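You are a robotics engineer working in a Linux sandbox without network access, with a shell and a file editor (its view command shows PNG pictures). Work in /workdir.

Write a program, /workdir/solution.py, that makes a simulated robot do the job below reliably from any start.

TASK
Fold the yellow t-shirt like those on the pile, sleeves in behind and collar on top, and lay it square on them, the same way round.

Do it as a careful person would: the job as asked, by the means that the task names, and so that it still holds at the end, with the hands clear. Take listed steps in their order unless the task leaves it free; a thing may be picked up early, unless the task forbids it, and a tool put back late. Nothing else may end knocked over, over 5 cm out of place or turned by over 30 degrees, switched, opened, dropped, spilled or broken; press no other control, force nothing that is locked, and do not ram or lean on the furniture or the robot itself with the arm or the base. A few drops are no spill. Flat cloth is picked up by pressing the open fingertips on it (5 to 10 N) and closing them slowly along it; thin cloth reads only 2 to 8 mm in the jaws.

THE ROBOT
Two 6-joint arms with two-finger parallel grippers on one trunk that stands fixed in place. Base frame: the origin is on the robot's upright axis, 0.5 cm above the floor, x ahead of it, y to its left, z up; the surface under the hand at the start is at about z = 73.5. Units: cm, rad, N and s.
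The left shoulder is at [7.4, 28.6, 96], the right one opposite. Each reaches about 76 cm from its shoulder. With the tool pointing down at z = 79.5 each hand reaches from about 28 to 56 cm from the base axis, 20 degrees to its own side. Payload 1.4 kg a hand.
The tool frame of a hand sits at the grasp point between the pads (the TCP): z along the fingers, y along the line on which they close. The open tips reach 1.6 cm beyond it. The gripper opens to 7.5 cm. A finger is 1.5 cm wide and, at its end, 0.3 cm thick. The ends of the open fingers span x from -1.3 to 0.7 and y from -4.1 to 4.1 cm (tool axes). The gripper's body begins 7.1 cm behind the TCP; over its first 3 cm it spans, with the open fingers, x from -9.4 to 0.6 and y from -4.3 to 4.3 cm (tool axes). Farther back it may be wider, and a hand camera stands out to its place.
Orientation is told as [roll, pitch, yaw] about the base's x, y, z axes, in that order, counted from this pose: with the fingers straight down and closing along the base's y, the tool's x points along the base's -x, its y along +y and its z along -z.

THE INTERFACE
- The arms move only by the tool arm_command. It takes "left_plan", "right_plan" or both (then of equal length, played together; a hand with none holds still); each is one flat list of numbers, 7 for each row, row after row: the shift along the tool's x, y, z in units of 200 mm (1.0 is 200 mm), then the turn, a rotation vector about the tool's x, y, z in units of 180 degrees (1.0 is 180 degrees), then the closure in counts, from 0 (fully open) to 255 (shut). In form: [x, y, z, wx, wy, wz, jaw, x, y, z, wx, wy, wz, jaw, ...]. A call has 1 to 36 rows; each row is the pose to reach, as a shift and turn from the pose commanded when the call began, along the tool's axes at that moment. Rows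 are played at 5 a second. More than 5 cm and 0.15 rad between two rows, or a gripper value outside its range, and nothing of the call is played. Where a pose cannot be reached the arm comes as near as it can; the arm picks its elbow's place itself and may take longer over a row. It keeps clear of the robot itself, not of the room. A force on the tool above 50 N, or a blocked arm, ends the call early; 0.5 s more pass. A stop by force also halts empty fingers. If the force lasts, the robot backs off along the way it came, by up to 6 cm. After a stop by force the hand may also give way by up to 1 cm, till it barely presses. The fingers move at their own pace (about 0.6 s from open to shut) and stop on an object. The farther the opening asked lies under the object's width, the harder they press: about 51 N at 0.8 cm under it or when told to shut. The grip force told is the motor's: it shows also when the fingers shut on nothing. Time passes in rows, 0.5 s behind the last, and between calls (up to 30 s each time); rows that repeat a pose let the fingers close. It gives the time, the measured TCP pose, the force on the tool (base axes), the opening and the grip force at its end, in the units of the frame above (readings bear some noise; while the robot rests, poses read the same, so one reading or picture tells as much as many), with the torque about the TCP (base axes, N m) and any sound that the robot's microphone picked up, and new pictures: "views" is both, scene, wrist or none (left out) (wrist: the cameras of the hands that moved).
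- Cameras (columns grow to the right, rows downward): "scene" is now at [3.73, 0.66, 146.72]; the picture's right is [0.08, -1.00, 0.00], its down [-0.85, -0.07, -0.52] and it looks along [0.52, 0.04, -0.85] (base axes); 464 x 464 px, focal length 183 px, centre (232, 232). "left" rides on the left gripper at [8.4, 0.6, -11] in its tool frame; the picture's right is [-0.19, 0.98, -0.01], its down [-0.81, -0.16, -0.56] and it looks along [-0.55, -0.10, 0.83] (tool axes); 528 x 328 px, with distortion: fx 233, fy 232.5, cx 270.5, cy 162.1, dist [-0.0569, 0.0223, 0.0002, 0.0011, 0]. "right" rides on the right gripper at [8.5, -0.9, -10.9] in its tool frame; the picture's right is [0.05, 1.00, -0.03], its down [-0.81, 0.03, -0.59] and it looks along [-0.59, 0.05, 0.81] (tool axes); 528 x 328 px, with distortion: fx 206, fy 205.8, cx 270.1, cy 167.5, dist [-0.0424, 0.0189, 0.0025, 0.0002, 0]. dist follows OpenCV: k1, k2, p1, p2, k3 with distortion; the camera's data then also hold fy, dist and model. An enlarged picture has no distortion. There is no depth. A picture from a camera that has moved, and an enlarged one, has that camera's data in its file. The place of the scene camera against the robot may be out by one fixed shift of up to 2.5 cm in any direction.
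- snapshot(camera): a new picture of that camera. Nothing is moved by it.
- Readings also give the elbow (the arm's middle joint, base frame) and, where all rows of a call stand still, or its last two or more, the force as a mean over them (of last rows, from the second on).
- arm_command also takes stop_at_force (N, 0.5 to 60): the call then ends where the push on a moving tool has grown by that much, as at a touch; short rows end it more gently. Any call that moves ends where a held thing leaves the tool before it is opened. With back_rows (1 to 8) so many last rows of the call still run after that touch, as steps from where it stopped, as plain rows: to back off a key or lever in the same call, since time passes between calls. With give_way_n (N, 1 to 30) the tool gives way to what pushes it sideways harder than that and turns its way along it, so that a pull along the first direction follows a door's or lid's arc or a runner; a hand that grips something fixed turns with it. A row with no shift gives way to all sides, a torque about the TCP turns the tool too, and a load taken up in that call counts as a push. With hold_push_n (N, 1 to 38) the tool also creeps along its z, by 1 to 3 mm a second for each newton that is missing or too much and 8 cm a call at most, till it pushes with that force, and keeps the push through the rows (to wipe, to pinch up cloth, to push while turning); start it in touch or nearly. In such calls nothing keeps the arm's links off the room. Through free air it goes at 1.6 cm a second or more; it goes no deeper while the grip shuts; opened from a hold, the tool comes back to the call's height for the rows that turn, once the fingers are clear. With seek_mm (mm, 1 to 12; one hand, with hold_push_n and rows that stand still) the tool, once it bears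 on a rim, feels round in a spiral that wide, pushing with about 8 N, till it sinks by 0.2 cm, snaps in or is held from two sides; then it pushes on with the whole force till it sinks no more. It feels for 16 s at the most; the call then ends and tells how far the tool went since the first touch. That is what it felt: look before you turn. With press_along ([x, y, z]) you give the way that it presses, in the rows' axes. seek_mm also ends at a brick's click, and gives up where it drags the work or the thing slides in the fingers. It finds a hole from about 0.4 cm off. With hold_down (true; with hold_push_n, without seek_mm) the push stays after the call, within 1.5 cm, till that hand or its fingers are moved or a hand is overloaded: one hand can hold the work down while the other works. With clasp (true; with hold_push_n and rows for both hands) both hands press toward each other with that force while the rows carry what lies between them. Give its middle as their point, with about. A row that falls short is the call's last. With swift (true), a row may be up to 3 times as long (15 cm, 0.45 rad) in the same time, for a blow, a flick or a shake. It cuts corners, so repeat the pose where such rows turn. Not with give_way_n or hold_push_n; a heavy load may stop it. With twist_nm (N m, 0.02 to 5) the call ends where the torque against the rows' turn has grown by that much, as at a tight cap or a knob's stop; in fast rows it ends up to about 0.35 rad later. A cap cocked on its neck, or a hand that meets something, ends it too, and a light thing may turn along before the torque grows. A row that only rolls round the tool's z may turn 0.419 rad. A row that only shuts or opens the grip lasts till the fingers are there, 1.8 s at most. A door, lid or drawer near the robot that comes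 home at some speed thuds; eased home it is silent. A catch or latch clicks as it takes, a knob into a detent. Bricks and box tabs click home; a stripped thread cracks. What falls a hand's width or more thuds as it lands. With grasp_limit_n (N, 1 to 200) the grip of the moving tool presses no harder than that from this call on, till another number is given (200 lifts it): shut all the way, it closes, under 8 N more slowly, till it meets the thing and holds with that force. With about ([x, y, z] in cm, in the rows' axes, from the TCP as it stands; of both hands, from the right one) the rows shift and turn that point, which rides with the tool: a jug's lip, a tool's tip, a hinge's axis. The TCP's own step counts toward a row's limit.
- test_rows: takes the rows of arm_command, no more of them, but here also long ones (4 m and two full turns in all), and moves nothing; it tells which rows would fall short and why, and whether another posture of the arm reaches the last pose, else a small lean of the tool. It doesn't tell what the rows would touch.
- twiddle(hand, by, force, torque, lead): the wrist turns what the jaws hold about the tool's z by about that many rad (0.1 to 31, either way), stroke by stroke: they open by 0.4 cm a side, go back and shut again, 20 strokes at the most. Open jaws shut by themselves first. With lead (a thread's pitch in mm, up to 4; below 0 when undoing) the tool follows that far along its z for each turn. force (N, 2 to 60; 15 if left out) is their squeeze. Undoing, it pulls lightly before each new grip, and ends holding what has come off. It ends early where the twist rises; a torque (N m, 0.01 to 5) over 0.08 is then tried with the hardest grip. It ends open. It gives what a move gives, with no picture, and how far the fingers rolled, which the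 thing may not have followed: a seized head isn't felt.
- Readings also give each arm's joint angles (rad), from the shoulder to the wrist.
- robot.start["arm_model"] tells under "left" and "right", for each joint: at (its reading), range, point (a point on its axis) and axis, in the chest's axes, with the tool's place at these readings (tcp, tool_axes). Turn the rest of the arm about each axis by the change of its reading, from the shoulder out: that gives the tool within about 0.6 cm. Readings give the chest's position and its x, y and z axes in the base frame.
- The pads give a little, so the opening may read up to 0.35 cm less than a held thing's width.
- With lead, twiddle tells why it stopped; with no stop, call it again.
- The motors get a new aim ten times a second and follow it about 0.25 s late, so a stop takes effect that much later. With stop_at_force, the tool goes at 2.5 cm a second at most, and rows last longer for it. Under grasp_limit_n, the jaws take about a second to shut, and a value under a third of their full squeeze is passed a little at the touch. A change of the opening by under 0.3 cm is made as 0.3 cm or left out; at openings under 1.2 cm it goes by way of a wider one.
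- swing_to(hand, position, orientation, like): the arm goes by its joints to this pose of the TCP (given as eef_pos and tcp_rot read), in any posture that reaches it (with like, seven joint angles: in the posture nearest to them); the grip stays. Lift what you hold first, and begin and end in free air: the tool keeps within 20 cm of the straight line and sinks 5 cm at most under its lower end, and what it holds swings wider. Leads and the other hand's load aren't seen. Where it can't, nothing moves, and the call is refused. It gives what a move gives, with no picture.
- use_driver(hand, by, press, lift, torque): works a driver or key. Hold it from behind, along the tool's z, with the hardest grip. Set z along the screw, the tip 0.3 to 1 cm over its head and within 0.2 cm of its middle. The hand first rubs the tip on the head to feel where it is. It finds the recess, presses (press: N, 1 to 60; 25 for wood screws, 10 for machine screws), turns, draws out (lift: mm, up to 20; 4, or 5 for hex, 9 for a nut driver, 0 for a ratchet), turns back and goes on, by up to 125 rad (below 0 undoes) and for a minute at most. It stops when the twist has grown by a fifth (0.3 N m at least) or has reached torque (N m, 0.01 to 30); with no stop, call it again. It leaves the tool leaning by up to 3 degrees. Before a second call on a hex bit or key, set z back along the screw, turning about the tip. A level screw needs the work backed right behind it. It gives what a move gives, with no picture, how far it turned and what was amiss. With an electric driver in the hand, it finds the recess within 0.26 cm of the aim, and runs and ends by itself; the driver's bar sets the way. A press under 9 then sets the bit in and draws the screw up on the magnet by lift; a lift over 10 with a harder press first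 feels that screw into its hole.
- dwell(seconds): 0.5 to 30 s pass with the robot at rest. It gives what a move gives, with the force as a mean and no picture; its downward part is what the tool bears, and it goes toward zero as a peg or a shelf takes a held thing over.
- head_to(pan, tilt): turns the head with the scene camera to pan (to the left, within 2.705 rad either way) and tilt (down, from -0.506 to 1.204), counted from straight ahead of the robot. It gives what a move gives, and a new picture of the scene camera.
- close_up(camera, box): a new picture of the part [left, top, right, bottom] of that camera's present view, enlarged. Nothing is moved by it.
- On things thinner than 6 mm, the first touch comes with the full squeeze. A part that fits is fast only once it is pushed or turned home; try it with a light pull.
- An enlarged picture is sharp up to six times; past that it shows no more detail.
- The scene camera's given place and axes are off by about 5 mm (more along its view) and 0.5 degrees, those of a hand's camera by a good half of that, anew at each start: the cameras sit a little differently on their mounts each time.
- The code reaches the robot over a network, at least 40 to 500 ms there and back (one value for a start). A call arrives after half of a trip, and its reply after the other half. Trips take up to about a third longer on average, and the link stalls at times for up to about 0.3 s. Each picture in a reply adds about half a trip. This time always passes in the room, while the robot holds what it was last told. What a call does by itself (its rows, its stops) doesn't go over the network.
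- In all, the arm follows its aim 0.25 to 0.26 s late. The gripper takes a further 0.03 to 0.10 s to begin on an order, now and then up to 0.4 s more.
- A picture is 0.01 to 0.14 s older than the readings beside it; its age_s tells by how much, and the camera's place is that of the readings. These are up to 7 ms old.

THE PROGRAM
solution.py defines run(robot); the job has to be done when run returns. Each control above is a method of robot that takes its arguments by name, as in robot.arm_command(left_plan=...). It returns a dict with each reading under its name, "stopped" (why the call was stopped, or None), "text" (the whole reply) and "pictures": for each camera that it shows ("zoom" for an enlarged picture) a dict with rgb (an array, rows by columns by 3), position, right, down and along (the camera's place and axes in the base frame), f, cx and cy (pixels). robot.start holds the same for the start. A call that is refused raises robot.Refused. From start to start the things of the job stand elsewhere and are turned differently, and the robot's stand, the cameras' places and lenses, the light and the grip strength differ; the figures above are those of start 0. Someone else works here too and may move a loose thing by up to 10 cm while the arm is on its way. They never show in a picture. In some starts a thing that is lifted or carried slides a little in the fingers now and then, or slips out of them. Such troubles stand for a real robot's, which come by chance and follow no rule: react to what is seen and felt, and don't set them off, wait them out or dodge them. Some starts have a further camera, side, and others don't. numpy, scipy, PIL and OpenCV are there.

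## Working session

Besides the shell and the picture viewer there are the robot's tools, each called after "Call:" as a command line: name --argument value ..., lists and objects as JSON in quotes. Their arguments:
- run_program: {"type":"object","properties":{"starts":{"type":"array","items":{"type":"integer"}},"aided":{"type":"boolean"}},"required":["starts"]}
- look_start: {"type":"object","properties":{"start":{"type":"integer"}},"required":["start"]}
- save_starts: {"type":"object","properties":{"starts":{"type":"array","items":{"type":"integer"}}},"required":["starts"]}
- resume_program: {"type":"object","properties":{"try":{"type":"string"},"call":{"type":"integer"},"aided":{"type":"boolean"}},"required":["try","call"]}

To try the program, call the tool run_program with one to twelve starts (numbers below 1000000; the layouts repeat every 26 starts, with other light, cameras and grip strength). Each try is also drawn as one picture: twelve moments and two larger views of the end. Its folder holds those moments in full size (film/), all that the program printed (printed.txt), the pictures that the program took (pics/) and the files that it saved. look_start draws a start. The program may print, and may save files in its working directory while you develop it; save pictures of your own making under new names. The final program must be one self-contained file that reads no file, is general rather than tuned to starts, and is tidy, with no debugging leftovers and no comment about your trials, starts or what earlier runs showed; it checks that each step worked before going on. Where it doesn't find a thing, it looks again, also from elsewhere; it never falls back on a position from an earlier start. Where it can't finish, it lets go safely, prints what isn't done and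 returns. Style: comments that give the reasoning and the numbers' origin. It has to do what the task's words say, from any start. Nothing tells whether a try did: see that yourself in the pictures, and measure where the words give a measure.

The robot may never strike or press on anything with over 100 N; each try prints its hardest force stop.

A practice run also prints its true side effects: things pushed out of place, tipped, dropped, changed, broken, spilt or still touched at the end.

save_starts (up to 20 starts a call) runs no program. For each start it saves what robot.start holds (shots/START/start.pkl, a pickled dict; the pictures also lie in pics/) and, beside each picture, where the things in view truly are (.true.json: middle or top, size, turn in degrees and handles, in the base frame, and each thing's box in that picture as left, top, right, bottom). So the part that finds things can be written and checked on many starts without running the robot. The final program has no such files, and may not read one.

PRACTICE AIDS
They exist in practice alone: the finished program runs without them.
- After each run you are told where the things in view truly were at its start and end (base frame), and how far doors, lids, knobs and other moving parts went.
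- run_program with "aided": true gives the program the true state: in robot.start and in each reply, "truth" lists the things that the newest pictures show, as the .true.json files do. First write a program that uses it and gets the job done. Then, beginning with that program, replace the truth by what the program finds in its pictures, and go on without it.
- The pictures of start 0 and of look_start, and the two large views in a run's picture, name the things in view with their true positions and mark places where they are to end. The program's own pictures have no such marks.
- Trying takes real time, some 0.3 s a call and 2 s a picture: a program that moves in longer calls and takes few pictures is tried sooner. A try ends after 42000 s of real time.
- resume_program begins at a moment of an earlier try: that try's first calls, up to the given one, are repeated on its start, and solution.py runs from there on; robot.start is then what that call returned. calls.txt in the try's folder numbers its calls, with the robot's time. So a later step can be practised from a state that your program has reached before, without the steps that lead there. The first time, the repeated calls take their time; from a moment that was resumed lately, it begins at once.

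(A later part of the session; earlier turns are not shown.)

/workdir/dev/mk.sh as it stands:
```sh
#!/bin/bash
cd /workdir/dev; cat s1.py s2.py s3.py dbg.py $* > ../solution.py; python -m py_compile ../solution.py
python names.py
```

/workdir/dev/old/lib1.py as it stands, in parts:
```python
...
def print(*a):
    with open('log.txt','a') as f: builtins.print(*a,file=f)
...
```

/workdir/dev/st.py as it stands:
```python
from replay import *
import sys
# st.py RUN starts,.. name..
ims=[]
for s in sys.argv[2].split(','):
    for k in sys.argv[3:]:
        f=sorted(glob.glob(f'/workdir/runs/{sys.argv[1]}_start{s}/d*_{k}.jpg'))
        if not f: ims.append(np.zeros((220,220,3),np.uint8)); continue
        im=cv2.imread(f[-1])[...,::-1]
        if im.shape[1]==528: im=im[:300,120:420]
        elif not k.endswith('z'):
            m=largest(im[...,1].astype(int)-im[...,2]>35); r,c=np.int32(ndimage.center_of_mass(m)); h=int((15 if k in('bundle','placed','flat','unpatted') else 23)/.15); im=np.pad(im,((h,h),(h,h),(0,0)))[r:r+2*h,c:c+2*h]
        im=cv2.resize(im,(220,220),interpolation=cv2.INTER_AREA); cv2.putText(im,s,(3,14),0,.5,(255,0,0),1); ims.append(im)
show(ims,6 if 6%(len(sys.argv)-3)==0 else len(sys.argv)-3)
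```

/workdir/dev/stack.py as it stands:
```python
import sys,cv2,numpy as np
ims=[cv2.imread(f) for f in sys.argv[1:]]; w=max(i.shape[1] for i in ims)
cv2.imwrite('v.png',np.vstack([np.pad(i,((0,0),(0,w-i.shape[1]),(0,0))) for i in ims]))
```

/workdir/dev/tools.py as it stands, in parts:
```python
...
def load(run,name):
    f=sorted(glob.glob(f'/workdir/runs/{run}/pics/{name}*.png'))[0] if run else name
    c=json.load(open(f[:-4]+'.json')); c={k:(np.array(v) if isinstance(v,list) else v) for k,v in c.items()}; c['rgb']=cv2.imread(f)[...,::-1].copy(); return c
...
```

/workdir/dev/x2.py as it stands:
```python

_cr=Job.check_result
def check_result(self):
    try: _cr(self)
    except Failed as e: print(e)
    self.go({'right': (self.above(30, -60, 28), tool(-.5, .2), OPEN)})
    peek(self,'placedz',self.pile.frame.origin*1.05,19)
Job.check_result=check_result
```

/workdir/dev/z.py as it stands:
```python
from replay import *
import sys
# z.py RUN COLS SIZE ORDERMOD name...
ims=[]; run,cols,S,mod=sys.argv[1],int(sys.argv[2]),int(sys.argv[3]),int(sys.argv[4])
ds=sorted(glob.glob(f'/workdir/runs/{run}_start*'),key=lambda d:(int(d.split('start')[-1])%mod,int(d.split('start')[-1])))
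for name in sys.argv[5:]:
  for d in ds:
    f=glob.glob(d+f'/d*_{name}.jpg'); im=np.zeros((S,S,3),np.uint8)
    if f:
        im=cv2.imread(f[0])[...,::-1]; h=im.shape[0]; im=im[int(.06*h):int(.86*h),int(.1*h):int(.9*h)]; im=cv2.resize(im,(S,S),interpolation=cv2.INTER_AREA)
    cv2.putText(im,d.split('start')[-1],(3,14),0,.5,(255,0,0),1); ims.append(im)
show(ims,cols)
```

Call:
run_program --starts '[59,72,73,74,75,77,78,79,80,83,84,85]' --aided true

```text
start 59: the program crashed; ended at 0 s after 0 calls; force stops 0; side effects: none; picture: runs/034_start59/film.png
truly, at the start (base frame, cm): yellow t-shirt middle [44.9, 2.2, 74.8], its own corners (two of the hem, then the upper outer ends) [[20.3, 8.4, 74.8], [31.6, -19.5, 74.8], [63.0, -15.4, 74.9], [45.7, 27.3, 74.9]], the middle of its top edge [61.7, 8.9, 74.7], 100% lying open; tin pail middle [39.1, 51.4, 82.1], turned -142.0 degrees; folded teal t-shirt middle [44.0, -40.1, 77.5]; folded pink t-shirt middle [43.3, -40.6, 75.5]
truly, at the end (base frame, cm): yellow t-shirt middle [44.9, 2.2, 74.8], its own corners (two of the hem, then the upper outer ends) [[20.3, 8.4, 74.8], [31.6, -19.5, 74.8], [63.0, -15.4, 74.9], [45.7, 27.3, 74.9]], the middle of its top edge [61.7, 8.9, 74.7], 100% lying open; tin pail middle [39.1, 51.4, 82.1], turned -142.0 degrees; folded teal t-shirt middle [44.0, -40.1, 77.5]; folded pink t-shirt middle [43.3, -40.6, 75.5]
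Traceback (most recent call last):
  File "solution.py", line 1010, in run
    spy=Spy(robot); VAR=VARS.get(tuple(robot.start['left_eef_pos'][:2]),0)
                        ^^^^
NameError: name 'VARS' is not defined

start 72: the program crashed; ended at 0 s after 0 calls; force stops 0; side effects: none; picture: runs/034_start72/film.png
truly, at the start (base frame, cm): yellow t-shirt middle [49.4, 0.7, 73.4], its own corners (two of the hem, then the upper outer ends) [[24.8, 7.1, 73.3], [36.0, -20.8, 73.4], [67.3, -16.9, 73.5], [50.3, 25.9, 73.5]], the middle of its top edge [66.2, 7.4, 73.3], 100% lying open; folded teal t-shirt middle [40.8, -45.6, 76.1]; folded pink t-shirt middle [41.0, -44.8, 74.1]; table bell middle [39.1, 45.2, 78.1], turned -110.0 degrees
truly, at the end (base frame, cm): yellow t-shirt middle [49.4, 0.7, 73.4], its own corners (two of the hem, then the upper outer ends) [[24.8, 7.1, 73.3], [36.0, -20.8, 73.4], [67.3, -16.9, 73.5], [50.3, 25.9, 73.5]], the middle of its top edge [66.2, 7.4, 73.3], 100% lying open; folded teal t-shirt middle [40.8, -45.6, 76.1]; folded pink t-shirt middle [41.0, -44.8, 74.1]; table bell middle [39.1, 45.2, 78.1], turned -110.0 degrees
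Traceback (most recent call last):
  File "solution.py", line 1010, in run
    spy=Spy(robot); VAR=VARS.get(tuple(robot.start['left_eef_pos'][:2]),0)
                        ^^^^
NameError: name 'VARS' is not defined

start 73: the program crashed; ended at 0 s after 0 calls; force stops 0; side effects: none; picture: runs/034_start73/film.png
truly, at the start (base frame, cm): yellow t-shirt middle [43.2, 0.5, 74.1], its own corners (two of the hem, then the upper outer ends) [[21.5, 13.8, 74.0], [24.1, -16.2, 74.1], [55.3, -21.5, 74.2], [51.3, 24.3, 74.2]], the middle of its top edge [61.2, 2.1, 74.0], 100% lying open; folded teal t-shirt middle [38.0, -41.9, 76.8]; folded pink t-shirt middle [37.6, -41.2, 74.8]
truly, at the end (base frame, cm): yellow t-shirt middle [43.2, 0.5, 74.1], its own corners (two of the hem, then the upper outer ends) [[21.5, 13.8, 74.0], [24.1, -16.2, 74.1], [55.3, -21.5, 74.2], [51.3, 24.3, 74.2]], the middle of its top edge [61.2, 2.1, 74.0], 100% lying open; folded teal t-shirt middle [38.0, -41.9, 76.8]; folded pink t-shirt middle [37.6, -41.2, 74.8]
Traceback (most recent call last):
  File "solution.py", line 1010, in run
    spy=Spy(robot); VAR=VARS.get(tuple(robot.start['left_eef_pos'][:2]),0)
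                        ^^^^
NameError: name 'VARS' is not defined

start 74: the program crashed; ended at 0 s after 0 calls; force stops 0; side effects: none; picture: runs/034_start74/film.png
truly, at the start (base frame, cm): yellow t-shirt middle [46.9, 1.9, 74.2], its own corners (two of the hem, then the upper outer ends) [[26.0, 16.3, 74.1], [26.9, -13.8, 74.2], [57.8, -20.8, 74.3], [56.3, 25.2, 74.3]], the middle of its top edge [64.9, 2.5, 74.1], 100% lying open; folded teal t-shirt middle [36.8, -42.0, 76.9]; folded pink t-shirt middle [36.0, -42.1, 74.9]
truly, at the end (base frame, cm): yellow t-shirt middle [46.9, 1.9, 74.2], its own corners (two of the hem, then the upper outer ends) [[26.0, 16.3, 74.1], [26.9, -13.8, 74.2], [57.8, -20.8, 74.3], [56.3, 25.2, 74.3]], the middle of its top edge [64.9, 2.5, 74.1], 100% lying open; folded teal t-shirt middle [36.8, -42.0, 76.9]; folded pink t-shirt middle [36.0, -42.1, 74.9]
Traceback (most recent call last):
  File "solution.py", line 1010, in run
    spy=Spy(robot); VAR=VARS.get(tuple(robot.start['left_eef_pos'][:2]),0)
                        ^^^^
NameError: name 'VARS' is not defined

start 75: the program crashed; ended at 0 s after 0 calls; force stops 0; side effects: none; picture: runs/034_start75/film.png
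truly, at the start (base frame, cm): yellow t-shirt middle [41.5, 1.6, 75.1], its own corners (two of the hem, then the upper outer ends) [[24.1, 20.1, 75.1], [18.6, -9.5, 75.2], [47.3, -22.9, 75.2], [55.6, 22.4, 75.2]], the middle of its top edge [59.2, -1.7, 75.1], 100% lying open; folded teal t-shirt middle [38.7, -44.4, 77.8]; folded pink t-shirt middle [37.8, -44.2, 75.9]; round canister middle [40.1, 46.8, 79.9], turned -87.0 degrees
truly, at the end (base frame, cm): yellow t-shirt middle [41.5, 1.6, 75.1], its own corners (two of the hem, then the upper outer ends) [[24.1, 20.1, 75.1], [18.6, -9.5, 75.2], [47.3, -22.9, 75.2], [55.6, 22.4, 75.2]], the middle of its top edge [59.2, -1.7, 75.1], 100% lying open; folded teal t-shirt middle [38.7, -44.4, 77.8]; folded pink t-shirt middle [37.8, -44.2, 75.9]; round canister middle [40.1, 46.8, 79.9], turned -87.0 degrees
Traceback (most recent call last):
  File "solution.py", line 1010, in run
    spy=Spy(robot); VAR=VARS.get(tuple(robot.start['left_eef_pos'][:2]),0)
                        ^^^^
NameError: name 'VARS' is not defined

start 77: the program crashed; ended at 0 s after 0 calls; force stops 0; side effects: none; picture: runs/034_start77/film.png
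truly, at the start (base frame, cm): yellow t-shirt middle [43.6, -3.0, 75.2], its own corners (two of the hem, then the upper outer ends) [[21.4, 9.5, 75.1], [25.0, -20.4, 75.2], [56.4, -24.6, 75.2], [50.8, 21.1, 75.2]], the middle of its top edge [61.5, -0.8, 75.1], 100% lying open; folded teal t-shirt middle [38.7, -41.8, 77.9]; folded pink t-shirt middle [38.2, -41.2, 75.9]
truly, at the end (base frame, cm): yellow t-shirt middle [43.6, -3.0, 75.2], its own corners (two of the hem, then the upper outer ends) [[21.4, 9.5, 75.1], [25.0, -20.4, 75.2], [56.4, -24.6, 75.2], [50.8, 21.1, 75.2]], the middle of its top edge [61.5, -0.8, 75.1], 100% lying open; folded teal t-shirt middle [38.7, -41.8, 77.9]; folded pink t-shirt middle [38.2, -41.2, 75.9]
Traceback (most recent call last):
  File "solution.py", line 1010, in run
    spy=Spy(robot); VAR=VARS.get(tuple(robot.start['left_eef_pos'][:2]),0)
                        ^^^^
NameError: name 'VARS' is not defined

start 78: the program crashed; ended at 0 s after 0 calls; force stops 0; side effects: none; picture: runs/034_start78/film.png
truly, at the start (base frame, cm): yellow t-shirt middle [49.4, -4.1, 73.7], its own corners (two of the hem, then the upper outer ends) [[29.2, 11.4, 73.6], [28.6, -18.7, 73.7], [59.1, -27.3, 73.8], [60.0, 18.7, 73.8]], the middle of its top edge [67.4, -4.4, 73.6], 100% lying open; folded teal t-shirt middle [29.6, -41.2, 76.4]; folded pink t-shirt middle [29.0, -40.7, 74.4]
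truly, at the end (base frame, cm): yellow t-shirt middle [49.4, -4.1, 73.7], its own corners (two of the hem, then the upper outer ends) [[29.2, 11.4, 73.6], [28.6, -18.7, 73.7], [59.1, -27.3, 73.8], [60.0, 18.7, 73.8]], the middle of its top edge [67.4, -4.4, 73.6], 100% lying open; folded teal t-shirt middle [29.6, -41.2, 76.4]; folded pink t-shirt middle [29.0, -40.7, 74.4]
Traceback (most recent call last):
  File "solution.py", line 1010, in run
    spy=Spy(robot); VAR=VARS.get(tuple(robot.start['left_eef_pos'][:2]),0)
                        ^^^^
NameError: name 'VARS' is not defined

start 79: the program crashed; ended at 0 s after 0 calls; force stops 0; side effects: none; picture: runs/034_start79/film.png
truly, at the start (base frame, cm): yellow t-shirt middle [45.6, -3.5, 73.3], its own corners (two of the hem, then the upper outer ends) [[27.1, 13.9, 73.3], [23.5, -16.0, 73.3], [52.9, -27.6, 73.4], [58.4, 18.1, 73.4]], the middle of its top edge [63.5, -5.7, 73.3], 100% lying open; folded teal t-shirt middle [36.0, -47.8, 76.0]; folded pink t-shirt middle [35.7, -47.0, 74.0]
truly, at the end (base frame, cm): yellow t-shirt middle [45.6, -3.5, 73.3], its own corners (two of the hem, then the upper outer ends) [[27.1, 13.9, 73.3], [23.5, -16.0, 73.3], [52.9, -27.6, 73.4], [58.4, 18.1, 73.4]], the middle of its top edge [63.5, -5.7, 73.3], 100% lying open; folded teal t-shirt middle [36.0, -47.8, 76.0]; folded pink t-shirt middle [35.7, -47.0, 74.0]
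Traceback (most recent call last):
  File "solution.py", line 1010, in run
    spy=Spy(robot); VAR=VARS.get(tuple(robot.start['left_eef_pos'][:2]),0)
                        ^^^^
NameError: name 'VARS' is not defined

start 80: the program crashed; ended at 0 s after 0 calls; force stops 0; side effects: none; picture: runs/034_start80/film.png
truly, at the start (base frame, cm): yellow t-shirt middle [47.0, -2.8, 74.0], its own corners (two of the hem, then the upper outer ends) [[29.4, 15.5, 73.9], [24.3, -14.2, 74.0], [53.1, -27.2, 74.0], [60.8, 18.2, 74.0]], the middle of its top edge [64.8, -5.8, 73.9], 100% lying open; folded teal t-shirt middle [36.2, -37.6, 76.7]; folded pink t-shirt middle [36.0, -36.7, 74.7]
truly, at the end (base frame, cm): yellow t-shirt middle [47.0, -2.8, 74.0], its own corners (two of the hem, then the upper outer ends) [[29.4, 15.5, 73.9], [24.3, -14.2, 74.0], [53.1, -27.2, 74.0], [60.8, 18.2, 74.0]], the middle of its top edge [64.8, -5.8, 73.9], 100% lying open; folded teal t-shirt middle [36.2, -37.6, 76.7]; folded pink t-shirt middle [36.0, -36.7, 74.7]
Traceback (most recent call last):
  File "solution.py", line 1010, in run
    spy=Spy(robot); VAR=VARS.get(tuple(robot.start['left_eef_pos'][:2]),0)
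                        ^^^^
NameError: name 'VARS' is not defined

start 83: the program crashed; ended at 0 s after 0 calls; force stops 0; side effects: none; picture: runs/034_start83/film.png
truly, at the start (base frame, cm): yellow t-shirt middle [43.2, 2.6, 74.0], its own corners (two of the hem, then the upper outer ends) [[24.4, 19.8, 74.0], [21.2, -10.1, 74.0], [50.7, -21.4, 74.1], [55.7, 24.4, 74.1]], the middle of its top edge [61.1, 0.6, 74.0], 100% lying open; folded teal t-shirt middle [33.1, -34.7, 76.7]; folded pink t-shirt middle [32.5, -34.2, 74.7]; table bell middle [32.7, 43.9, 78.7], turned -160.0 degrees
truly, at the end (base frame, cm): yellow t-shirt middle [43.2, 2.6, 74.0], its own corners (two of the hem, then the upper outer ends) [[24.4, 19.8, 74.0], [21.2, -10.1, 74.0], [50.7, -21.4, 74.1], [55.7, 24.4, 74.1]], the middle of its top edge [61.1, 0.6, 74.0], 100% lying open; folded teal t-shirt middle [33.1, -34.7, 76.7]; folded pink t-shirt middle [32.5, -34.2, 74.7]; table bell middle [32.7, 43.9, 78.7], turned -160.0 degrees
Traceback (most recent call last):
  File "solution.py", line 1010, in run
    spy=Spy(robot); VAR=VARS.get(tuple(robot.start['left_eef_pos'][:2]),0)
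                        ^^^^
NameError: name 'VARS' is not defined

start 84: the program crashed; ended at 0 s after 0 calls; force stops 0; side effects: none; picture: runs/034_start84/film.png
truly, at the start (base frame, cm): yellow t-shirt middle [40.0, 2.7, 75.0], its own corners (two of the hem, then the upper outer ends) [[17.9, 15.2, 75.0], [21.5, -14.7, 75.0], [52.8, -19.0, 75.1], [47.3, 26.7, 75.1]], the middle of its top edge [57.9, 4.8, 74.9], 100% lying open; folded teal t-shirt middle [33.0, -38.6, 77.7]; folded pink t-shirt middle [32.4, -38.1, 75.7]
truly, at the end (base frame, cm): yellow t-shirt middle [40.0, 2.7, 75.0], its own corners (two of the hem, then the upper outer ends) [[17.9, 15.2, 75.0], [21.5, -14.7, 75.0], [52.8, -19.0, 75.1], [47.3, 26.7, 75.1]], the middle of its top edge [57.9, 4.8, 74.9], 100% lying open; folded teal t-shirt middle [33.0, -38.6, 77.7]; folded pink t-shirt middle [32.4, -38.1, 75.7]
Traceback (most recent call last):
  File "solution.py", line 1010, in run
    spy=Spy(robot); VAR=VARS.get(tuple(robot.start['left_eef_pos'][:2]),0)
                        ^^^^
NameError: name 'VARS' is not defined

start 85: the program crashed; ended at 0 s after 0 calls; force stops 0; side effects: none; picture: runs/034_start85/film.png
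truly, at the start (base frame, cm): yellow t-shirt middle [44.9, 2.2, 74.8], its own corners (two of the hem, then the upper outer ends) [[20.3, 8.4, 74.8], [31.6, -19.5, 74.8], [63.0, -15.4, 74.9], [45.7, 27.3, 74.9]], the middle of its top edge [61.7, 8.9, 74.7], 100% lying open; folded teal t-shirt middle [44.0, -40.1, 77.5]; tin pail middle [39.1, 51.4, 82.1], turned -142.0 degrees; folded pink t-shirt middle [43.3, -40.6, 75.5]
truly, at the end (base frame, cm): yellow t-shirt middle [44.9, 2.2, 74.8], its own corners (two of the hem, then the upper outer ends) [[20.3, 8.4, 74.8], [31.6, -19.5, 74.8], [63.0, -15.4, 74.9], [45.7, 27.3, 74.9]], the middle of its top edge [61.7, 8.9, 74.7], 100% lying open; folded teal t-shirt middle [44.0, -40.1, 77.5]; tin pail middle [39.1, 51.4, 82.1], turned -142.0 degrees; folded pink t-shirt middle [43.3, -40.6, 75.5]
Traceback (most recent call last):
  File "solution.py", line 1010, in run
    spy=Spy(robot); VAR=VARS.get(tuple(robot.start['left_eef_pos'][:2]),0)
                        ^^^^
NameError: name 'VARS' is not defined
```

```bash
cd /workdir/dev && grep -q '^VARS={}' dbg.py || echo 'VARS={}' >> dbg.py
cat > names.py <<'E'
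import dis,builtins,types,runpy
g=runpy.run_path('/workdir/solution.py'); code=compile(open('/workdir/solution.py').read(),'s','exec'); load=set(); store=set()
def walk(c):
    for i in dis.get_instructions(c):
        if i.opname=='LOAD_GLOBAL': load.add(i.argval)
        if i.opname=='STORE_GLOBAL': store.add(i.argval)
    for k in c.co_consts:
        if isinstance(k,types.CodeType): walk(k)
walk(code); print('undefined:',load-store-set(g)-set(dir(builtins)))
E
grep -q names.py mk.sh || echo 'python names.py' >> mk.sh; ./mk.sh x2.py; grep -nE '\+ 6\.6|fold \+ 1\.5|neck - 4|hang \+ 4' ../solution.py | cut -c1-110
```

```text
undefined: set()
741:        shirt, line = self.shirt, self.fold + 1.5  # the ridge in the jaws later falls inward by its heigh
755:        self.haul(way((22, 15, .2), (24, 26, .45), (28, hang + 4, .6), (37, hang + 4, .6)), 3)
837:            ends[hand] = frame.at(neck - 4 + side * .3, np.mean(shoulders) + side * (half + .7), 3)
869:        grip = reach(bundle.points, 0, -1, 0) + 6.6  # deep enough to catch the sleeves, which else swing 
880:        across = [(here.at(3, 0, hang + 5) * (1 - part) + there.at(hang + 4, 0, hang + 4) * part,
888:            arc = [(hang + 4, hang - .5)] + [(hang * (1 - np.sin(a)), 2 + (hang - 3) * np.cos(a)) for a in
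```

Call:
run_program --starts '[59,72,73,74,75,77,78,79,80,83,84,85]' --aided true

```text
start 59: the program ran to its end; ended at 308 s after 194 calls; force stops 0; side effects: none; picture: runs/035_start59/film.png
truly, at the start (base frame, cm): yellow t-shirt middle [44.9, 2.2, 74.8], its own corners (two of the hem, then the upper outer ends) [[20.3, 8.4, 74.8], [31.6, -19.5, 74.8], [63.0, -15.4, 74.9], [45.7, 27.3, 74.9]], the middle of its top edge [61.7, 8.9, 74.7], 100% lying open; tin pail middle [39.1, 51.4, 82.1], turned -142.0 degrees; folded teal t-shirt middle [44.0, -40.1, 77.5]; folded pink t-shirt middle [43.3, -40.6, 75.5]
truly, at the end (base frame, cm): yellow t-shirt middle [43.6, -42.4, 78.9], its own corners (two of the hem, then the upper outer ends) [[40.9, -31.3, 79.2], [49.2, -34.3, 79.0], [40.5, -42.8, 78.0], [48.8, -41.0, 79.1]], the middle of its top edge [47.2, -32.7, 78.9], 28% lying open; folded teal t-shirt middle [43.9, -40.2, 77.1]; tin pail middle [39.1, 51.4, 82.1], turned -142.0 degrees; folded pink t-shirt middle [43.2, -40.6, 75.4]
The shirt lies on the pile: size within 0.6 cm, edges within 1.4 cm, nothing sticking out by over 0.9 cm.

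start 72: the program ran to its end; ended at 337 s after 194 calls; force stops 0; side effects: none; picture: runs/035_start72/film.png
truly, at the start (base frame, cm): yellow t-shirt middle [49.4, 0.7, 73.4], its own corners (two of the hem, then the upper outer ends) [[24.8, 7.1, 73.3], [36.0, -20.8, 73.4], [67.3, -16.9, 73.5], [50.3, 25.9, 73.5]], the middle of its top edge [66.2, 7.4, 73.3], 100% lying open; folded teal t-shirt middle [40.8, -45.6, 76.1]; folded pink t-shirt middle [41.0, -44.8, 74.1]; table bell middle [39.1, 45.2, 78.1], turned -110.0 degrees
truly, at the end (base frame, cm): yellow t-shirt middle [39.1, -45.1, 77.2], its own corners (two of the hem, then the upper outer ends) [[50.1, -48.7, 77.9], [43.9, -54.5, 78.0], [42.6, -41.1, 76.9], [36.7, -50.1, 77.4]], the middle of its top edge [44.3, -53.7, 78.1], 29% lying open; table bell middle [39.1, 45.2, 78.1], turned -110.0 degrees; folded teal t-shirt middle [40.6, -45.6, 75.5]; folded pink t-shirt middle [40.9, -44.8, 73.9]
The shirt lies on the pile: size within 1.1 cm, edges within 1.4 cm, nothing sticking out by over 1.1 cm.

start 73: the program ran to its end; ended at 317 s after 194 calls; force stops 0; side effects: none; picture: runs/035_start73/film.png
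truly, at the start (base frame, cm): yellow t-shirt middle [43.2, 0.5, 74.1], its own corners (two of the hem, then the upper outer ends) [[21.5, 13.8, 74.0], [24.1, -16.2, 74.1], [55.3, -21.5, 74.2], [51.3, 24.3, 74.2]], the middle of its top edge [61.2, 2.1, 74.0], 100% lying open; folded teal t-shirt middle [38.0, -41.9, 76.8]; folded pink t-shirt middle [37.6, -41.2, 74.8]
truly, at the end (base frame, cm): yellow t-shirt middle [35.1, -41.9, 78.0], its own corners (two of the hem, then the upper outer ends) [[45.6, -42.7, 78.5], [40.2, -48.5, 78.3], [37.1, -38.6, 77.5], [36.9, -48.3, 78.8]], the middle of its top edge [44.9, -44.0, 78.3], 26% lying open; folded teal t-shirt middle [37.7, -42.0, 76.2]; folded pink t-shirt middle [37.5, -41.2, 74.6]
The shirt lies on the pile: size within 0.6 cm, edges within 1.6 cm, nothing sticking out by over 0.7 cm.

start 74: the program ran to its end; ended at 312 s after 194 calls; force stops 0; side effects: none; picture: runs/035_start74/film.png
truly, at the start (base frame, cm): yellow t-shirt middle [46.9, 1.9, 74.2], its own corners (two of the hem, then the upper outer ends) [[26.0, 16.3, 74.1], [26.9, -13.8, 74.2], [57.8, -20.8, 74.3], [56.3, 25.2, 74.3]], the middle of its top edge [64.9, 2.5, 74.1], 100% lying open; folded teal t-shirt middle [36.8, -42.0, 76.9]; folded pink t-shirt middle [36.0, -42.1, 74.9]
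truly, at the end (base frame, cm): yellow t-shirt middle [36.5, -41.7, 78.1], its own corners (two of the hem, then the upper outer ends) [[39.3, -30.6, 77.1], [45.8, -38.7, 78.1], [35.3, -39.6, 77.8], [41.7, -43.4, 78.3]], the middle of its top edge [43.6, -34.3, 77.8], 28% lying open; folded teal t-shirt middle [36.7, -42.1, 76.3]; folded pink t-shirt middle [35.9, -42.1, 74.7]; descaler canister middle [64.1, 46.5, 80.0], turned 30.0 degrees
The shirt lies on the pile: size within 1.3 cm, edges within 1.8 cm, nothing sticking out by over 0.6 cm.

start 75: the program ran to its end; ended at 318 s after 194 calls; force stops 0; side effects: none; picture: runs/035_start75/film.png
truly, at the start (base frame, cm): yellow t-shirt middle [41.5, 1.6, 75.1], its own corners (two of the hem, then the upper outer ends) [[24.1, 20.1, 75.1], [18.6, -9.5, 75.2], [47.3, -22.9, 75.2], [55.6, 22.4, 75.2]], the middle of its top edge [59.2, -1.7, 75.1], 100% lying open; folded teal t-shirt middle [38.7, -44.4, 77.8]; folded pink t-shirt middle [37.8, -44.2, 75.9]; round canister middle [40.1, 46.8, 79.9], turned -87.0 degrees
truly, at the end (base frame, cm): yellow t-shirt middle [38.5, -45.0, 79.3], its own corners (two of the hem, then the upper outer ends) [[44.4, -37.5, 79.1], [47.4, -46.7, 78.6], [40.2, -43.0, 79.4], [42.9, -48.5, 80.0]], the middle of its top edge [46.8, -38.5, 79.0], 29% lying open; round canister middle [40.1, 46.8, 79.9], turned -87.0 degrees; folded teal t-shirt middle [38.6, -44.4, 77.4]; folded pink t-shirt middle [37.8, -44.2, 75.7]
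The shirt lies on the pile: size within 1.3 cm, edges within 1.4 cm, nothing sticking out by over 0.4 cm.

start 77: the program ran to its end; ended at 385 s after 194 calls; force stops 0; side effects: none; picture: runs/035_start77/film.png
truly, at the start (base frame, cm): yellow t-shirt middle [43.6, -3.0, 75.2], its own corners (two of the hem, then the upper outer ends) [[21.4, 9.5, 75.1], [25.0, -20.4, 75.2], [56.4, -24.6, 75.2], [50.8, 21.1, 75.2]], the middle of its top edge [61.5, -0.8, 75.1], 100% lying open; folded teal t-shirt middle [38.7, -41.8, 77.9]; folded pink t-shirt middle [38.2, -41.2, 75.9]
truly, at the end (base frame, cm): yellow t-shirt middle [37.0, -42.0, 79.1], its own corners (two of the hem, then the upper outer ends) [[47.8, -37.9, 79.8], [45.8, -45.8, 79.4], [37.9, -36.9, 78.7], [38.6, -47.9, 79.4]], the middle of its top edge [46.9, -44.2, 79.5], 27% lying open; folded teal t-shirt middle [38.6, -41.8, 77.3]; folded pink t-shirt middle [38.1, -41.2, 75.7]; table bell middle [37.3, -70.1, 79.8], turned -180.0 degrees
The shirt lies on the pile: size within 0.7 cm, edges within 0.8 cm, nothing sticking out by over 1.0 cm.

start 78: the program ran to its end; ended at 320 s after 194 calls; force stops 0; side effects: none; picture: runs/035_start78/film.png
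truly, at the start (base frame, cm): yellow t-shirt middle [49.4, -4.1, 73.7], its own corners (two of the hem, then the upper outer ends) [[29.2, 11.4, 73.6], [28.6, -18.7, 73.7], [59.1, -27.3, 73.8], [60.0, 18.7, 73.8]], the middle of its top edge [67.4, -4.4, 73.6], 100% lying open; folded teal t-shirt middle [29.6, -41.2, 76.4]; folded pink t-shirt middle [29.0, -40.7, 74.4]
truly, at the end (base frame, cm): yellow t-shirt middle [30.2, -40.2, 78.2], its own corners (two of the hem, then the upper outer ends) [[39.0, -32.1, 76.5], [34.9, -46.8, 77.5], [30.6, -37.8, 77.7], [33.9, -44.7, 78.8]], the middle of its top edge [41.7, -42.2, 77.9], 32% lying open; folded teal t-shirt middle [29.6, -41.2, 76.2]; folded pink t-shirt middle [29.0, -40.7, 74.4]; table bell middle [50.6, -66.4, 78.4], turned 57.0 degrees
The shirt lies on the pile: size within 2.3 cm, edges within 2.7 cm, nothing sticking out by over 0.9 cm.
it does not lie there neatly

start 79: the program ran to its end; ended at 305 s after 194 calls; force stops 0; side effects: none; picture: runs/035_start79/film.png
truly, at the start (base frame, cm): yellow t-shirt middle [45.6, -3.5, 73.3], its own corners (two of the hem, then the upper outer ends) [[27.1, 13.9, 73.3], [23.5, -16.0, 73.3], [52.9, -27.6, 73.4], [58.4, 18.1, 73.4]], the middle of its top edge [63.5, -5.7, 73.3], 100% lying open; folded teal t-shirt middle [36.0, -47.8, 76.0]; folded pink t-shirt middle [35.7, -47.0, 74.0]
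truly, at the end (base frame, cm): yellow t-shirt middle [34.7, -47.5, 77.2], its own corners (two of the hem, then the upper outer ends) [[45.6, -47.2, 77.3], [38.3, -56.9, 77.5], [37.8, -45.8, 77.1], [34.6, -53.1, 78.1]], the middle of its top edge [44.1, -52.0, 77.2], 28% lying open; folded teal t-shirt middle [35.7, -47.8, 75.5]; folded pink t-shirt middle [35.6, -47.0, 73.9]
The shirt lies on the pile: size within 1.2 cm, edges within 0.6 cm, nothing sticking out by over 0.6 cm.

start 80: the program ran to its end; ended at 337 s after 194 calls; force stops 0; side effects: none; picture: runs/035_start80/film.png
truly, at the start (base frame, cm): yellow t-shirt middle [47.0, -2.8, 74.0], its own corners (two of the hem, then the upper outer ends) [[29.4, 15.5, 73.9], [24.3, -14.2, 74.0], [53.1, -27.2, 74.0], [60.8, 18.2, 74.0]], the middle of its top edge [64.8, -5.8, 73.9], 100% lying open; folded teal t-shirt middle [36.2, -37.6, 76.7]; folded pink t-shirt middle [36.0, -36.7, 74.7]
truly, at the end (base frame, cm): yellow t-shirt middle [34.6, -37.8, 78.3], its own corners (two of the hem, then the upper outer ends) [[47.5, -38.0, 77.3], [40.8, -47.9, 78.5], [37.2, -35.4, 78.4], [32.6, -43.0, 78.5]], the middle of its top edge [42.8, -41.9, 78.8], 27% lying open; folded teal t-shirt middle [36.1, -37.6, 76.4]; folded pink t-shirt middle [35.9, -36.7, 74.6]
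The shirt lies on the pile: size within 0.3 cm, edges within 0.7 cm, nothing sticking out by over 1.0 cm.

start 83: the program ran to its end; ended at 315 s after 194 calls; force stops 0; side effects: none; picture: runs/035_start83/film.png
truly, at the start (base frame, cm): yellow t-shirt middle [43.2, 2.6, 74.0], its own corners (two of the hem, then the upper outer ends) [[24.4, 19.8, 74.0], [21.2, -10.1, 74.0], [50.7, -21.4, 74.1], [55.7, 24.4, 74.1]], the middle of its top edge [61.1, 0.6, 74.0], 100% lying open; folded teal t-shirt middle [33.1, -34.7, 76.7]; folded pink t-shirt middle [32.5, -34.2, 74.7]; table bell middle [32.7, 43.9, 78.7], turned -160.0 degrees
truly, at the end (base frame, cm): yellow t-shirt middle [31.3, -35.8, 77.9], its own corners (two of the hem, then the upper outer ends) [[41.7, -29.0, 77.9], [40.2, -40.6, 78.3], [32.3, -32.3, 77.4], [33.4, -41.2, 78.7]], the middle of its top edge [41.4, -35.8, 77.8], 29% lying open; folded teal t-shirt middle [33.0, -34.8, 76.2]; folded pink t-shirt middle [32.4, -34.2, 74.6]; table bell middle [32.7, 43.9, 78.7], turned -160.0 degrees; tin pail middle [60.4, -60.2, 81.3], turned -78.0 degrees
The shirt lies on the pile: size within 0.8 cm, edges within 1.3 cm, nothing sticking out by over 0.9 cm.

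start 84: the program ran to its end; ended at 350 s after 194 calls; force stops 0; side effects: none; picture: runs/035_start84/film.png
truly, at the start (base frame, cm): yellow t-shirt middle [40.0, 2.7, 75.0], its own corners (two of the hem, then the upper outer ends) [[17.9, 15.2, 75.0], [21.5, -14.7, 75.0], [52.8, -19.0, 75.1], [47.3, 26.7, 75.1]], the middle of its top edge [57.9, 4.8, 74.9], 100% lying open; folded teal t-shirt middle [33.0, -38.6, 77.7]; folded pink t-shirt middle [32.4, -38.1, 75.7]
truly, at the end (base frame, cm): yellow t-shirt middle [32.0, -39.4, 78.9], its own corners (two of the hem, then the upper outer ends) [[42.2, -36.3, 79.2], [39.3, -41.0, 79.1], [33.8, -36.1, 78.7], [34.2, -44.0, 79.1]], the middle of its top edge [41.8, -39.2, 80.4], 26% lying open; folded teal t-shirt middle [32.9, -38.7, 77.2]; folded pink t-shirt middle [32.4, -38.1, 75.6]; bluing bottle middle [43.7, -66.0, 81.8], turned 72.0 degrees; canning jar middle [62.7, -57.1, 81.1], turned -168.0 degrees; starch packet middle [68.4, 51.8, 83.8], turned -70.0 degrees
The shirt lies on the pile: size within 0.4 cm, edges within 0.4 cm, nothing sticking out by over 0.9 cm.

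start 85: the program ran to its end; ended at 323 s after 194 calls; force stops 0; side effects: none; picture: runs/035_start85/film.png
truly, at the start (base frame, cm): yellow t-shirt middle [44.9, 2.2, 74.8], its own corners (two of the hem, then the upper outer ends) [[20.3, 8.4, 74.8], [31.6, -19.5, 74.8], [63.0, -15.4, 74.9], [45.7, 27.3, 74.9]], the middle of its top edge [61.7, 8.9, 74.7], 100% lying open; folded teal t-shirt middle [44.0, -40.1, 77.5]; tin pail middle [39.1, 51.4, 82.1], turned -142.0 degrees; folded pink t-shirt middle [43.3, -40.6, 75.5]
truly, at the end (base frame, cm): yellow t-shirt middle [43.8, -42.2, 78.9], its own corners (two of the hem, then the upper outer ends) [[41.0, -30.8, 79.0], [50.7, -35.1, 79.1], [41.1, -41.1, 78.3], [48.5, -40.4, 79.1]], the middle of its top edge [46.7, -32.3, 78.7], 29% lying open; folded teal t-shirt middle [44.0, -40.2, 77.1]; tin pail middle [39.1, 51.4, 82.1], turned -142.0 degrees; folded pink t-shirt middle [43.2, -40.6, 75.4]
The shirt lies on the pile: size within 0.9 cm, edges within 1.2 cm, nothing sticking out by over 0.9 cm.
```

```bash
cd /workdir/dev && for f in s1 s2 s3; do cp $f.py old/${f}_035.py; done; python gaps.py 035 x; python sym.py 035 035; python fin.py 035 placed 1 >/dev/null && cp v.png a.png && python z.py 035 6 216 1 placedz && python stack.py a.png v.png
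```

```text
035/59  [101, 101, 94, 91] in5.3 z0.8 0.9 F11 L18.8 lean 26 du+1.5 [-0.6 -0.4 +0.0 +0.6] [-1.1 +0.0 +0.1 +0.4]
035/72  [88, 88, 82, 82] in5.6 z0.8 1.1 F 8 L19.3 lean-34 du+1.2 [+0.7 -0.1 -0.6 -0.0] [-0.3 -0.9 -0.5 +0.1]
035/73  [118, 114, 103, 103] in4.2 z1.3 1.7 F12 L19.1 lean 31 du+2.6 [+0.6 +0.3 -2.1 -0.6] [-1.3 -0.4 -0.6 -0.3]
035/74  [81, 81, 78, 75] in5.6 z0.8 0.9 F10 L18.8 lean 28 du+0.9 [+1.9 +0.5 -0.2 -0.6] [+1.2 +0.9 +0.7 -0.5]
035/75  [90, 87, 85, 83] in5.4 z0.3 0.3 F10 L18.6 lean 29 du+1.6 [+1.2 -0.2 -0.2 -0.7] [+0.7 -0.0 +0.9 -0.3]
035/77  [109, 106, 96, 93] in5.5 z0.6 0.9 F10 L18.9 lean 27 du+1.2 [+0.4 +0.1 -0.1 +0.0] [-0.5 -0.1 -0.3 +0.0]
035/78  [70, 67, 59, 59] in4.9 z0.4 0.3 F10 L20.0 lean -6 du+2.1 [+1.8 +1.1 +0.5 -0.0] [+1.6 +1.2 +0.9 +0.4]
035/79  [91, 89, 82, 80] in5.2 z0.6 0.7 F 9 L18.7 lean 28 du+1.4 [+0.9 +0.4 -0.1 -0.5] [-0.0 +0.1 +0.6 -0.2]
035/80  [90, 88, 81, 79] in4.9 z0.4 0.2 F10 L19.3 lean 24 du+1.5 [+0.7 -0.4 -1.0 -1.5] [-0.3 -0.6 -0.8 -0.8]
035/83  [101, 101, 95, 95] in4.2 z1.4 1.1 F11 L18.5 lean 23 du+2.6 [+0.2 -0.3 -0.3 -1.0] [-0.9 -0.7 +0.1 -0.7]
035/84  [86, 85, 81, 79] in5.3 z0.6 0.8 F10 L18.9 lean 22 du+1.2 [+0.9 +0.1 -0.1 -1.3] [+0.2 -0.3 +0.0 -0.3]
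035/85  [99, 98, 91, 90] in5.1 z0.8 1.0 F 9 L18.8 lean 28 du+1.3 [-0.5 -0.6 +0.1 -0.4] [-0.9 -0.3 +0.1 -0.5]
  59 [+0.2 -0.9 +0.2] [+0.6 -1.1 +0.3] [+0.8 -0.7 +1.8] [-1.2 +0.9 -0.6] [+3.1 +3.8 +3.5]
  72 [+0.5 -0.3 +0.2] [+0.7 -0.6 +0.3] [+1.0 -0.1 +2.3] [-2.3 +1.1 +0.4] [+4.1 +2.8 +3.8]
  73 [-0.8 +0.2 -0.1] [-0.4 +0.2 +0.1] [-0.9 +0.3 +2.0] [+0.1 -1.9 -1.6] [+4.0 +5.2 +4.9]
  74 [-0.1 -1.4 +0.4] [+0.1 -1.2 +0.2] [-0.3 -0.2 +0.7] [-0.2 +0.3 -1.0] [+1.6 +2.3 +1.7]
  75 [-1.8 -1.2 +0.4] [-1.4 -1.6 +0.9] [-1.6 -0.2 +1.5] [+1.9 -0.9 -2.5] [+0.9 +4.7 +3.5]
  77 [+0.4 -0.8 +0.2] [+0.6 -0.8 +0.4] [+1.0 -0.5 +1.8] [-1.4 +0.9 -0.3] [+1.8 +4.0 +3.3]
  78 [+0.6 +0.4 +0.4] [+0.6 +0.1 +0.7] [+1.7 +0.7 -1.8] [-1.0 +1.4 -5.0] [+2.3 +6.1 +1.3]
  79 [-0.3 -1.0 -0.1] [+0.1 -1.0 +0.1] [-0.2 -0.1 +1.2] [-0.0 -1.0 -1.9] [+2.9 +4.9 +3.4]
  80 [-1.1 -1.4 +0.1] [-0.7 -1.4 +0.2] [-1.2 -0.2 +3.4] [+0.3 -0.0 +1.7] [+1.0 +2.7 +4.7]
  83 [-1.0 +0.1 -0.0] [-0.6 +0.0 +0.2] [-0.6 +0.2 +1.7] [-0.7 +0.3 -0.4] [+2.3 +4.8 +4.3]
  84 [-0.8 -1.6 +0.3] [-0.4 -1.1 +0.2] [-0.4 -0.6 +0.6] [+0.9 +1.4 -1.1] [+1.8 +4.9 +3.9]
  85 [-0.1 -0.5 +0.4] [+0.9 -0.6 +0.1] [+0.6 +0.1 +1.2] [-0.2 +0.5 -0.9] [+2.7 +4.5 +3.9]
035 mean [-0.4 -0.7 +0.2] [+0.0 -0.8 +0.3] [-0.0 -0.1 +1.4] [-0.3 +0.2 -1.1] [+2.4 +4.2 +3.5]
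035 std  [+0.7 +0.6 +0.2] [+0.7 +0.6 +0.2] [+1.0 +0.4 +1.2] [+1.1 +1.0 +1.6] [+1.0 +1.1 +1.0]
creased/strip2: neck v, hem v, bow; bundle/placed: neck v, hem v, hem-neck u; hang z of hem,hem,neck over teal centre
```

View /workdir/dev/v.png

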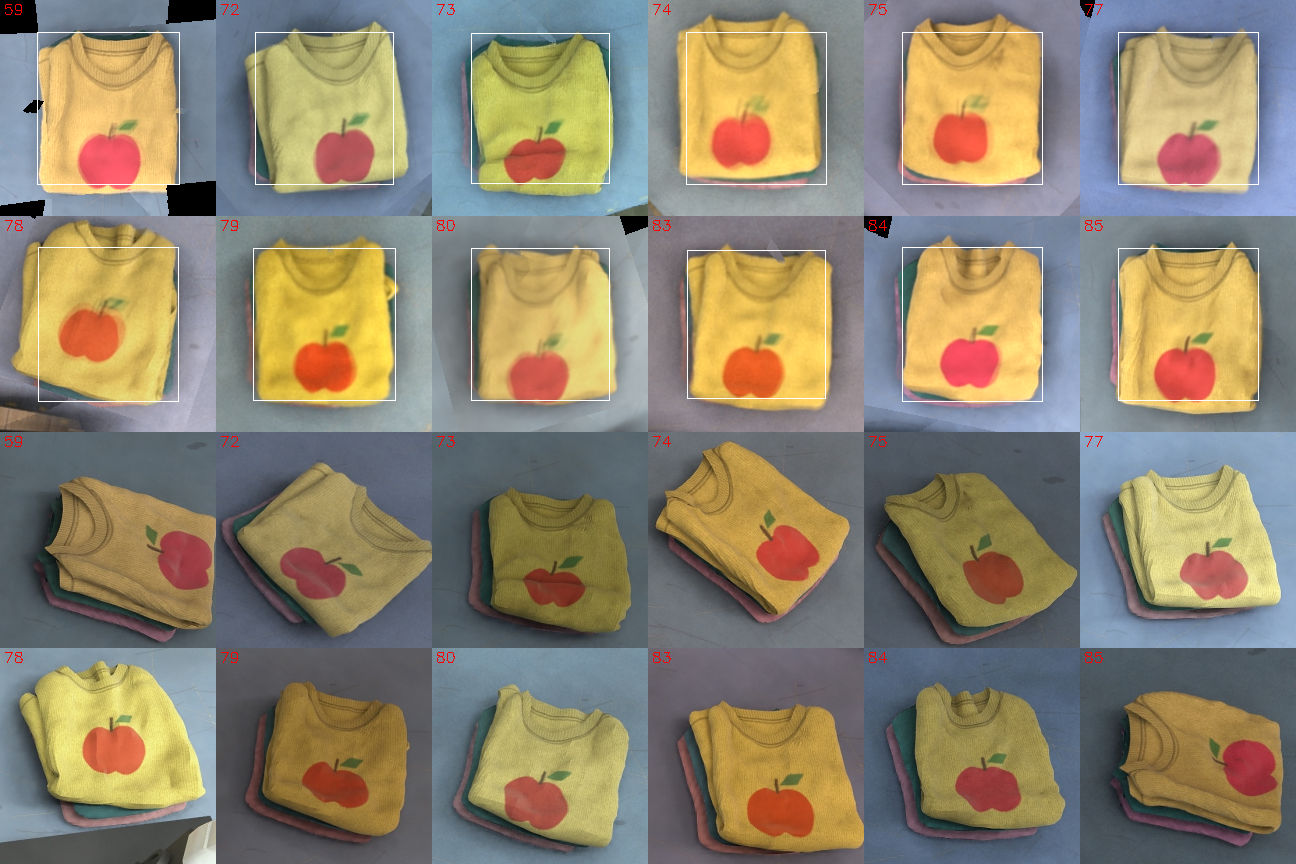

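```bash
cd /workdir/dev && python st.py 035 78,80,72 strip2 over_left over_right bundlez bundle unpatted; for s in 78 80; do sed -n '/MARK strip2/,/MARK bundle/p' ../runs/035_start$s/log.txt | grep -vE 'change|MARK|survey' | tail -4 | sed -E 's/\[[0-9]+s t=[0-9.]+\]//; s/  +/ /g' | cut -c1-190; done
```

```text
132 pinch/set_down |l [27. 4.7 1.1] lean29 lev5 F[ 0.1 4.3 17.5] o4.48 |r [ 28.1 -10.9 -0.2] lean27 lev-4 F[-0.9 0.6 1.6] o4.48 
133 fold_in_half/pinch |l [28.1 4.9 1.1] lean29 lev4 F[-2.3 0.2 8.5] o0.26 |r [ 30.1 -10.4 -0.5] lean28 lev-4 F[-3.5 -0.6 9.2] o0.15 
134 fold_over/haul |l [59.5 8.7 4.6] lean34 lev18 F[-0.7 -0.3 0.7] o0.22 |r [60.7 -6.6 4.7] lean34 lev-18 F[2.9 1.8 0.4] o0.15 
137 fold_in_half/fold_over |l [64.1 9.8 10.4] lean33 lev18 F[ 3.1 -0.9 -0.4] o2.55 |r [65.5 -6.3 10.7] lean37 lev-22 F[ 4.6 1.9 -0.1] o2.44 
132 pinch/set_down |l [29.2 5.7 1.6] lean29 lev5 F[-2.1 4.8 20.4] o4.48 |r [28.5 -6.6 0.5] lean29 lev-5 F[-0.1 -1.7 11.4] o4.46 
133 fold_in_half/pinch |l [30.1 5.8 1.5] lean29 lev4 F[-3. 0.8 10.2] o0.52 |r [29.5 -6.3 0.4] lean29 lev-3 F[-4.1 -0.9 9.6] o0.58 
134 fold_over/haul |l [60.4 7.2 4.6] lean34 lev18 F[0. 0. 0.9] o0.5 |r [60.1 -5.2 4.2] lean33 lev-17 F[1.1 0.4 0.6] o0.34 
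137 fold_in_half/fold_over |l [65. 8.1 9.8] lean34 lev19 F[-1.1 0. -1.1] o2.5 |r [65.3 -5.4 10.4] lean36 lev-21 F[ 2.9 1.6 -0.5] o2.45 
```

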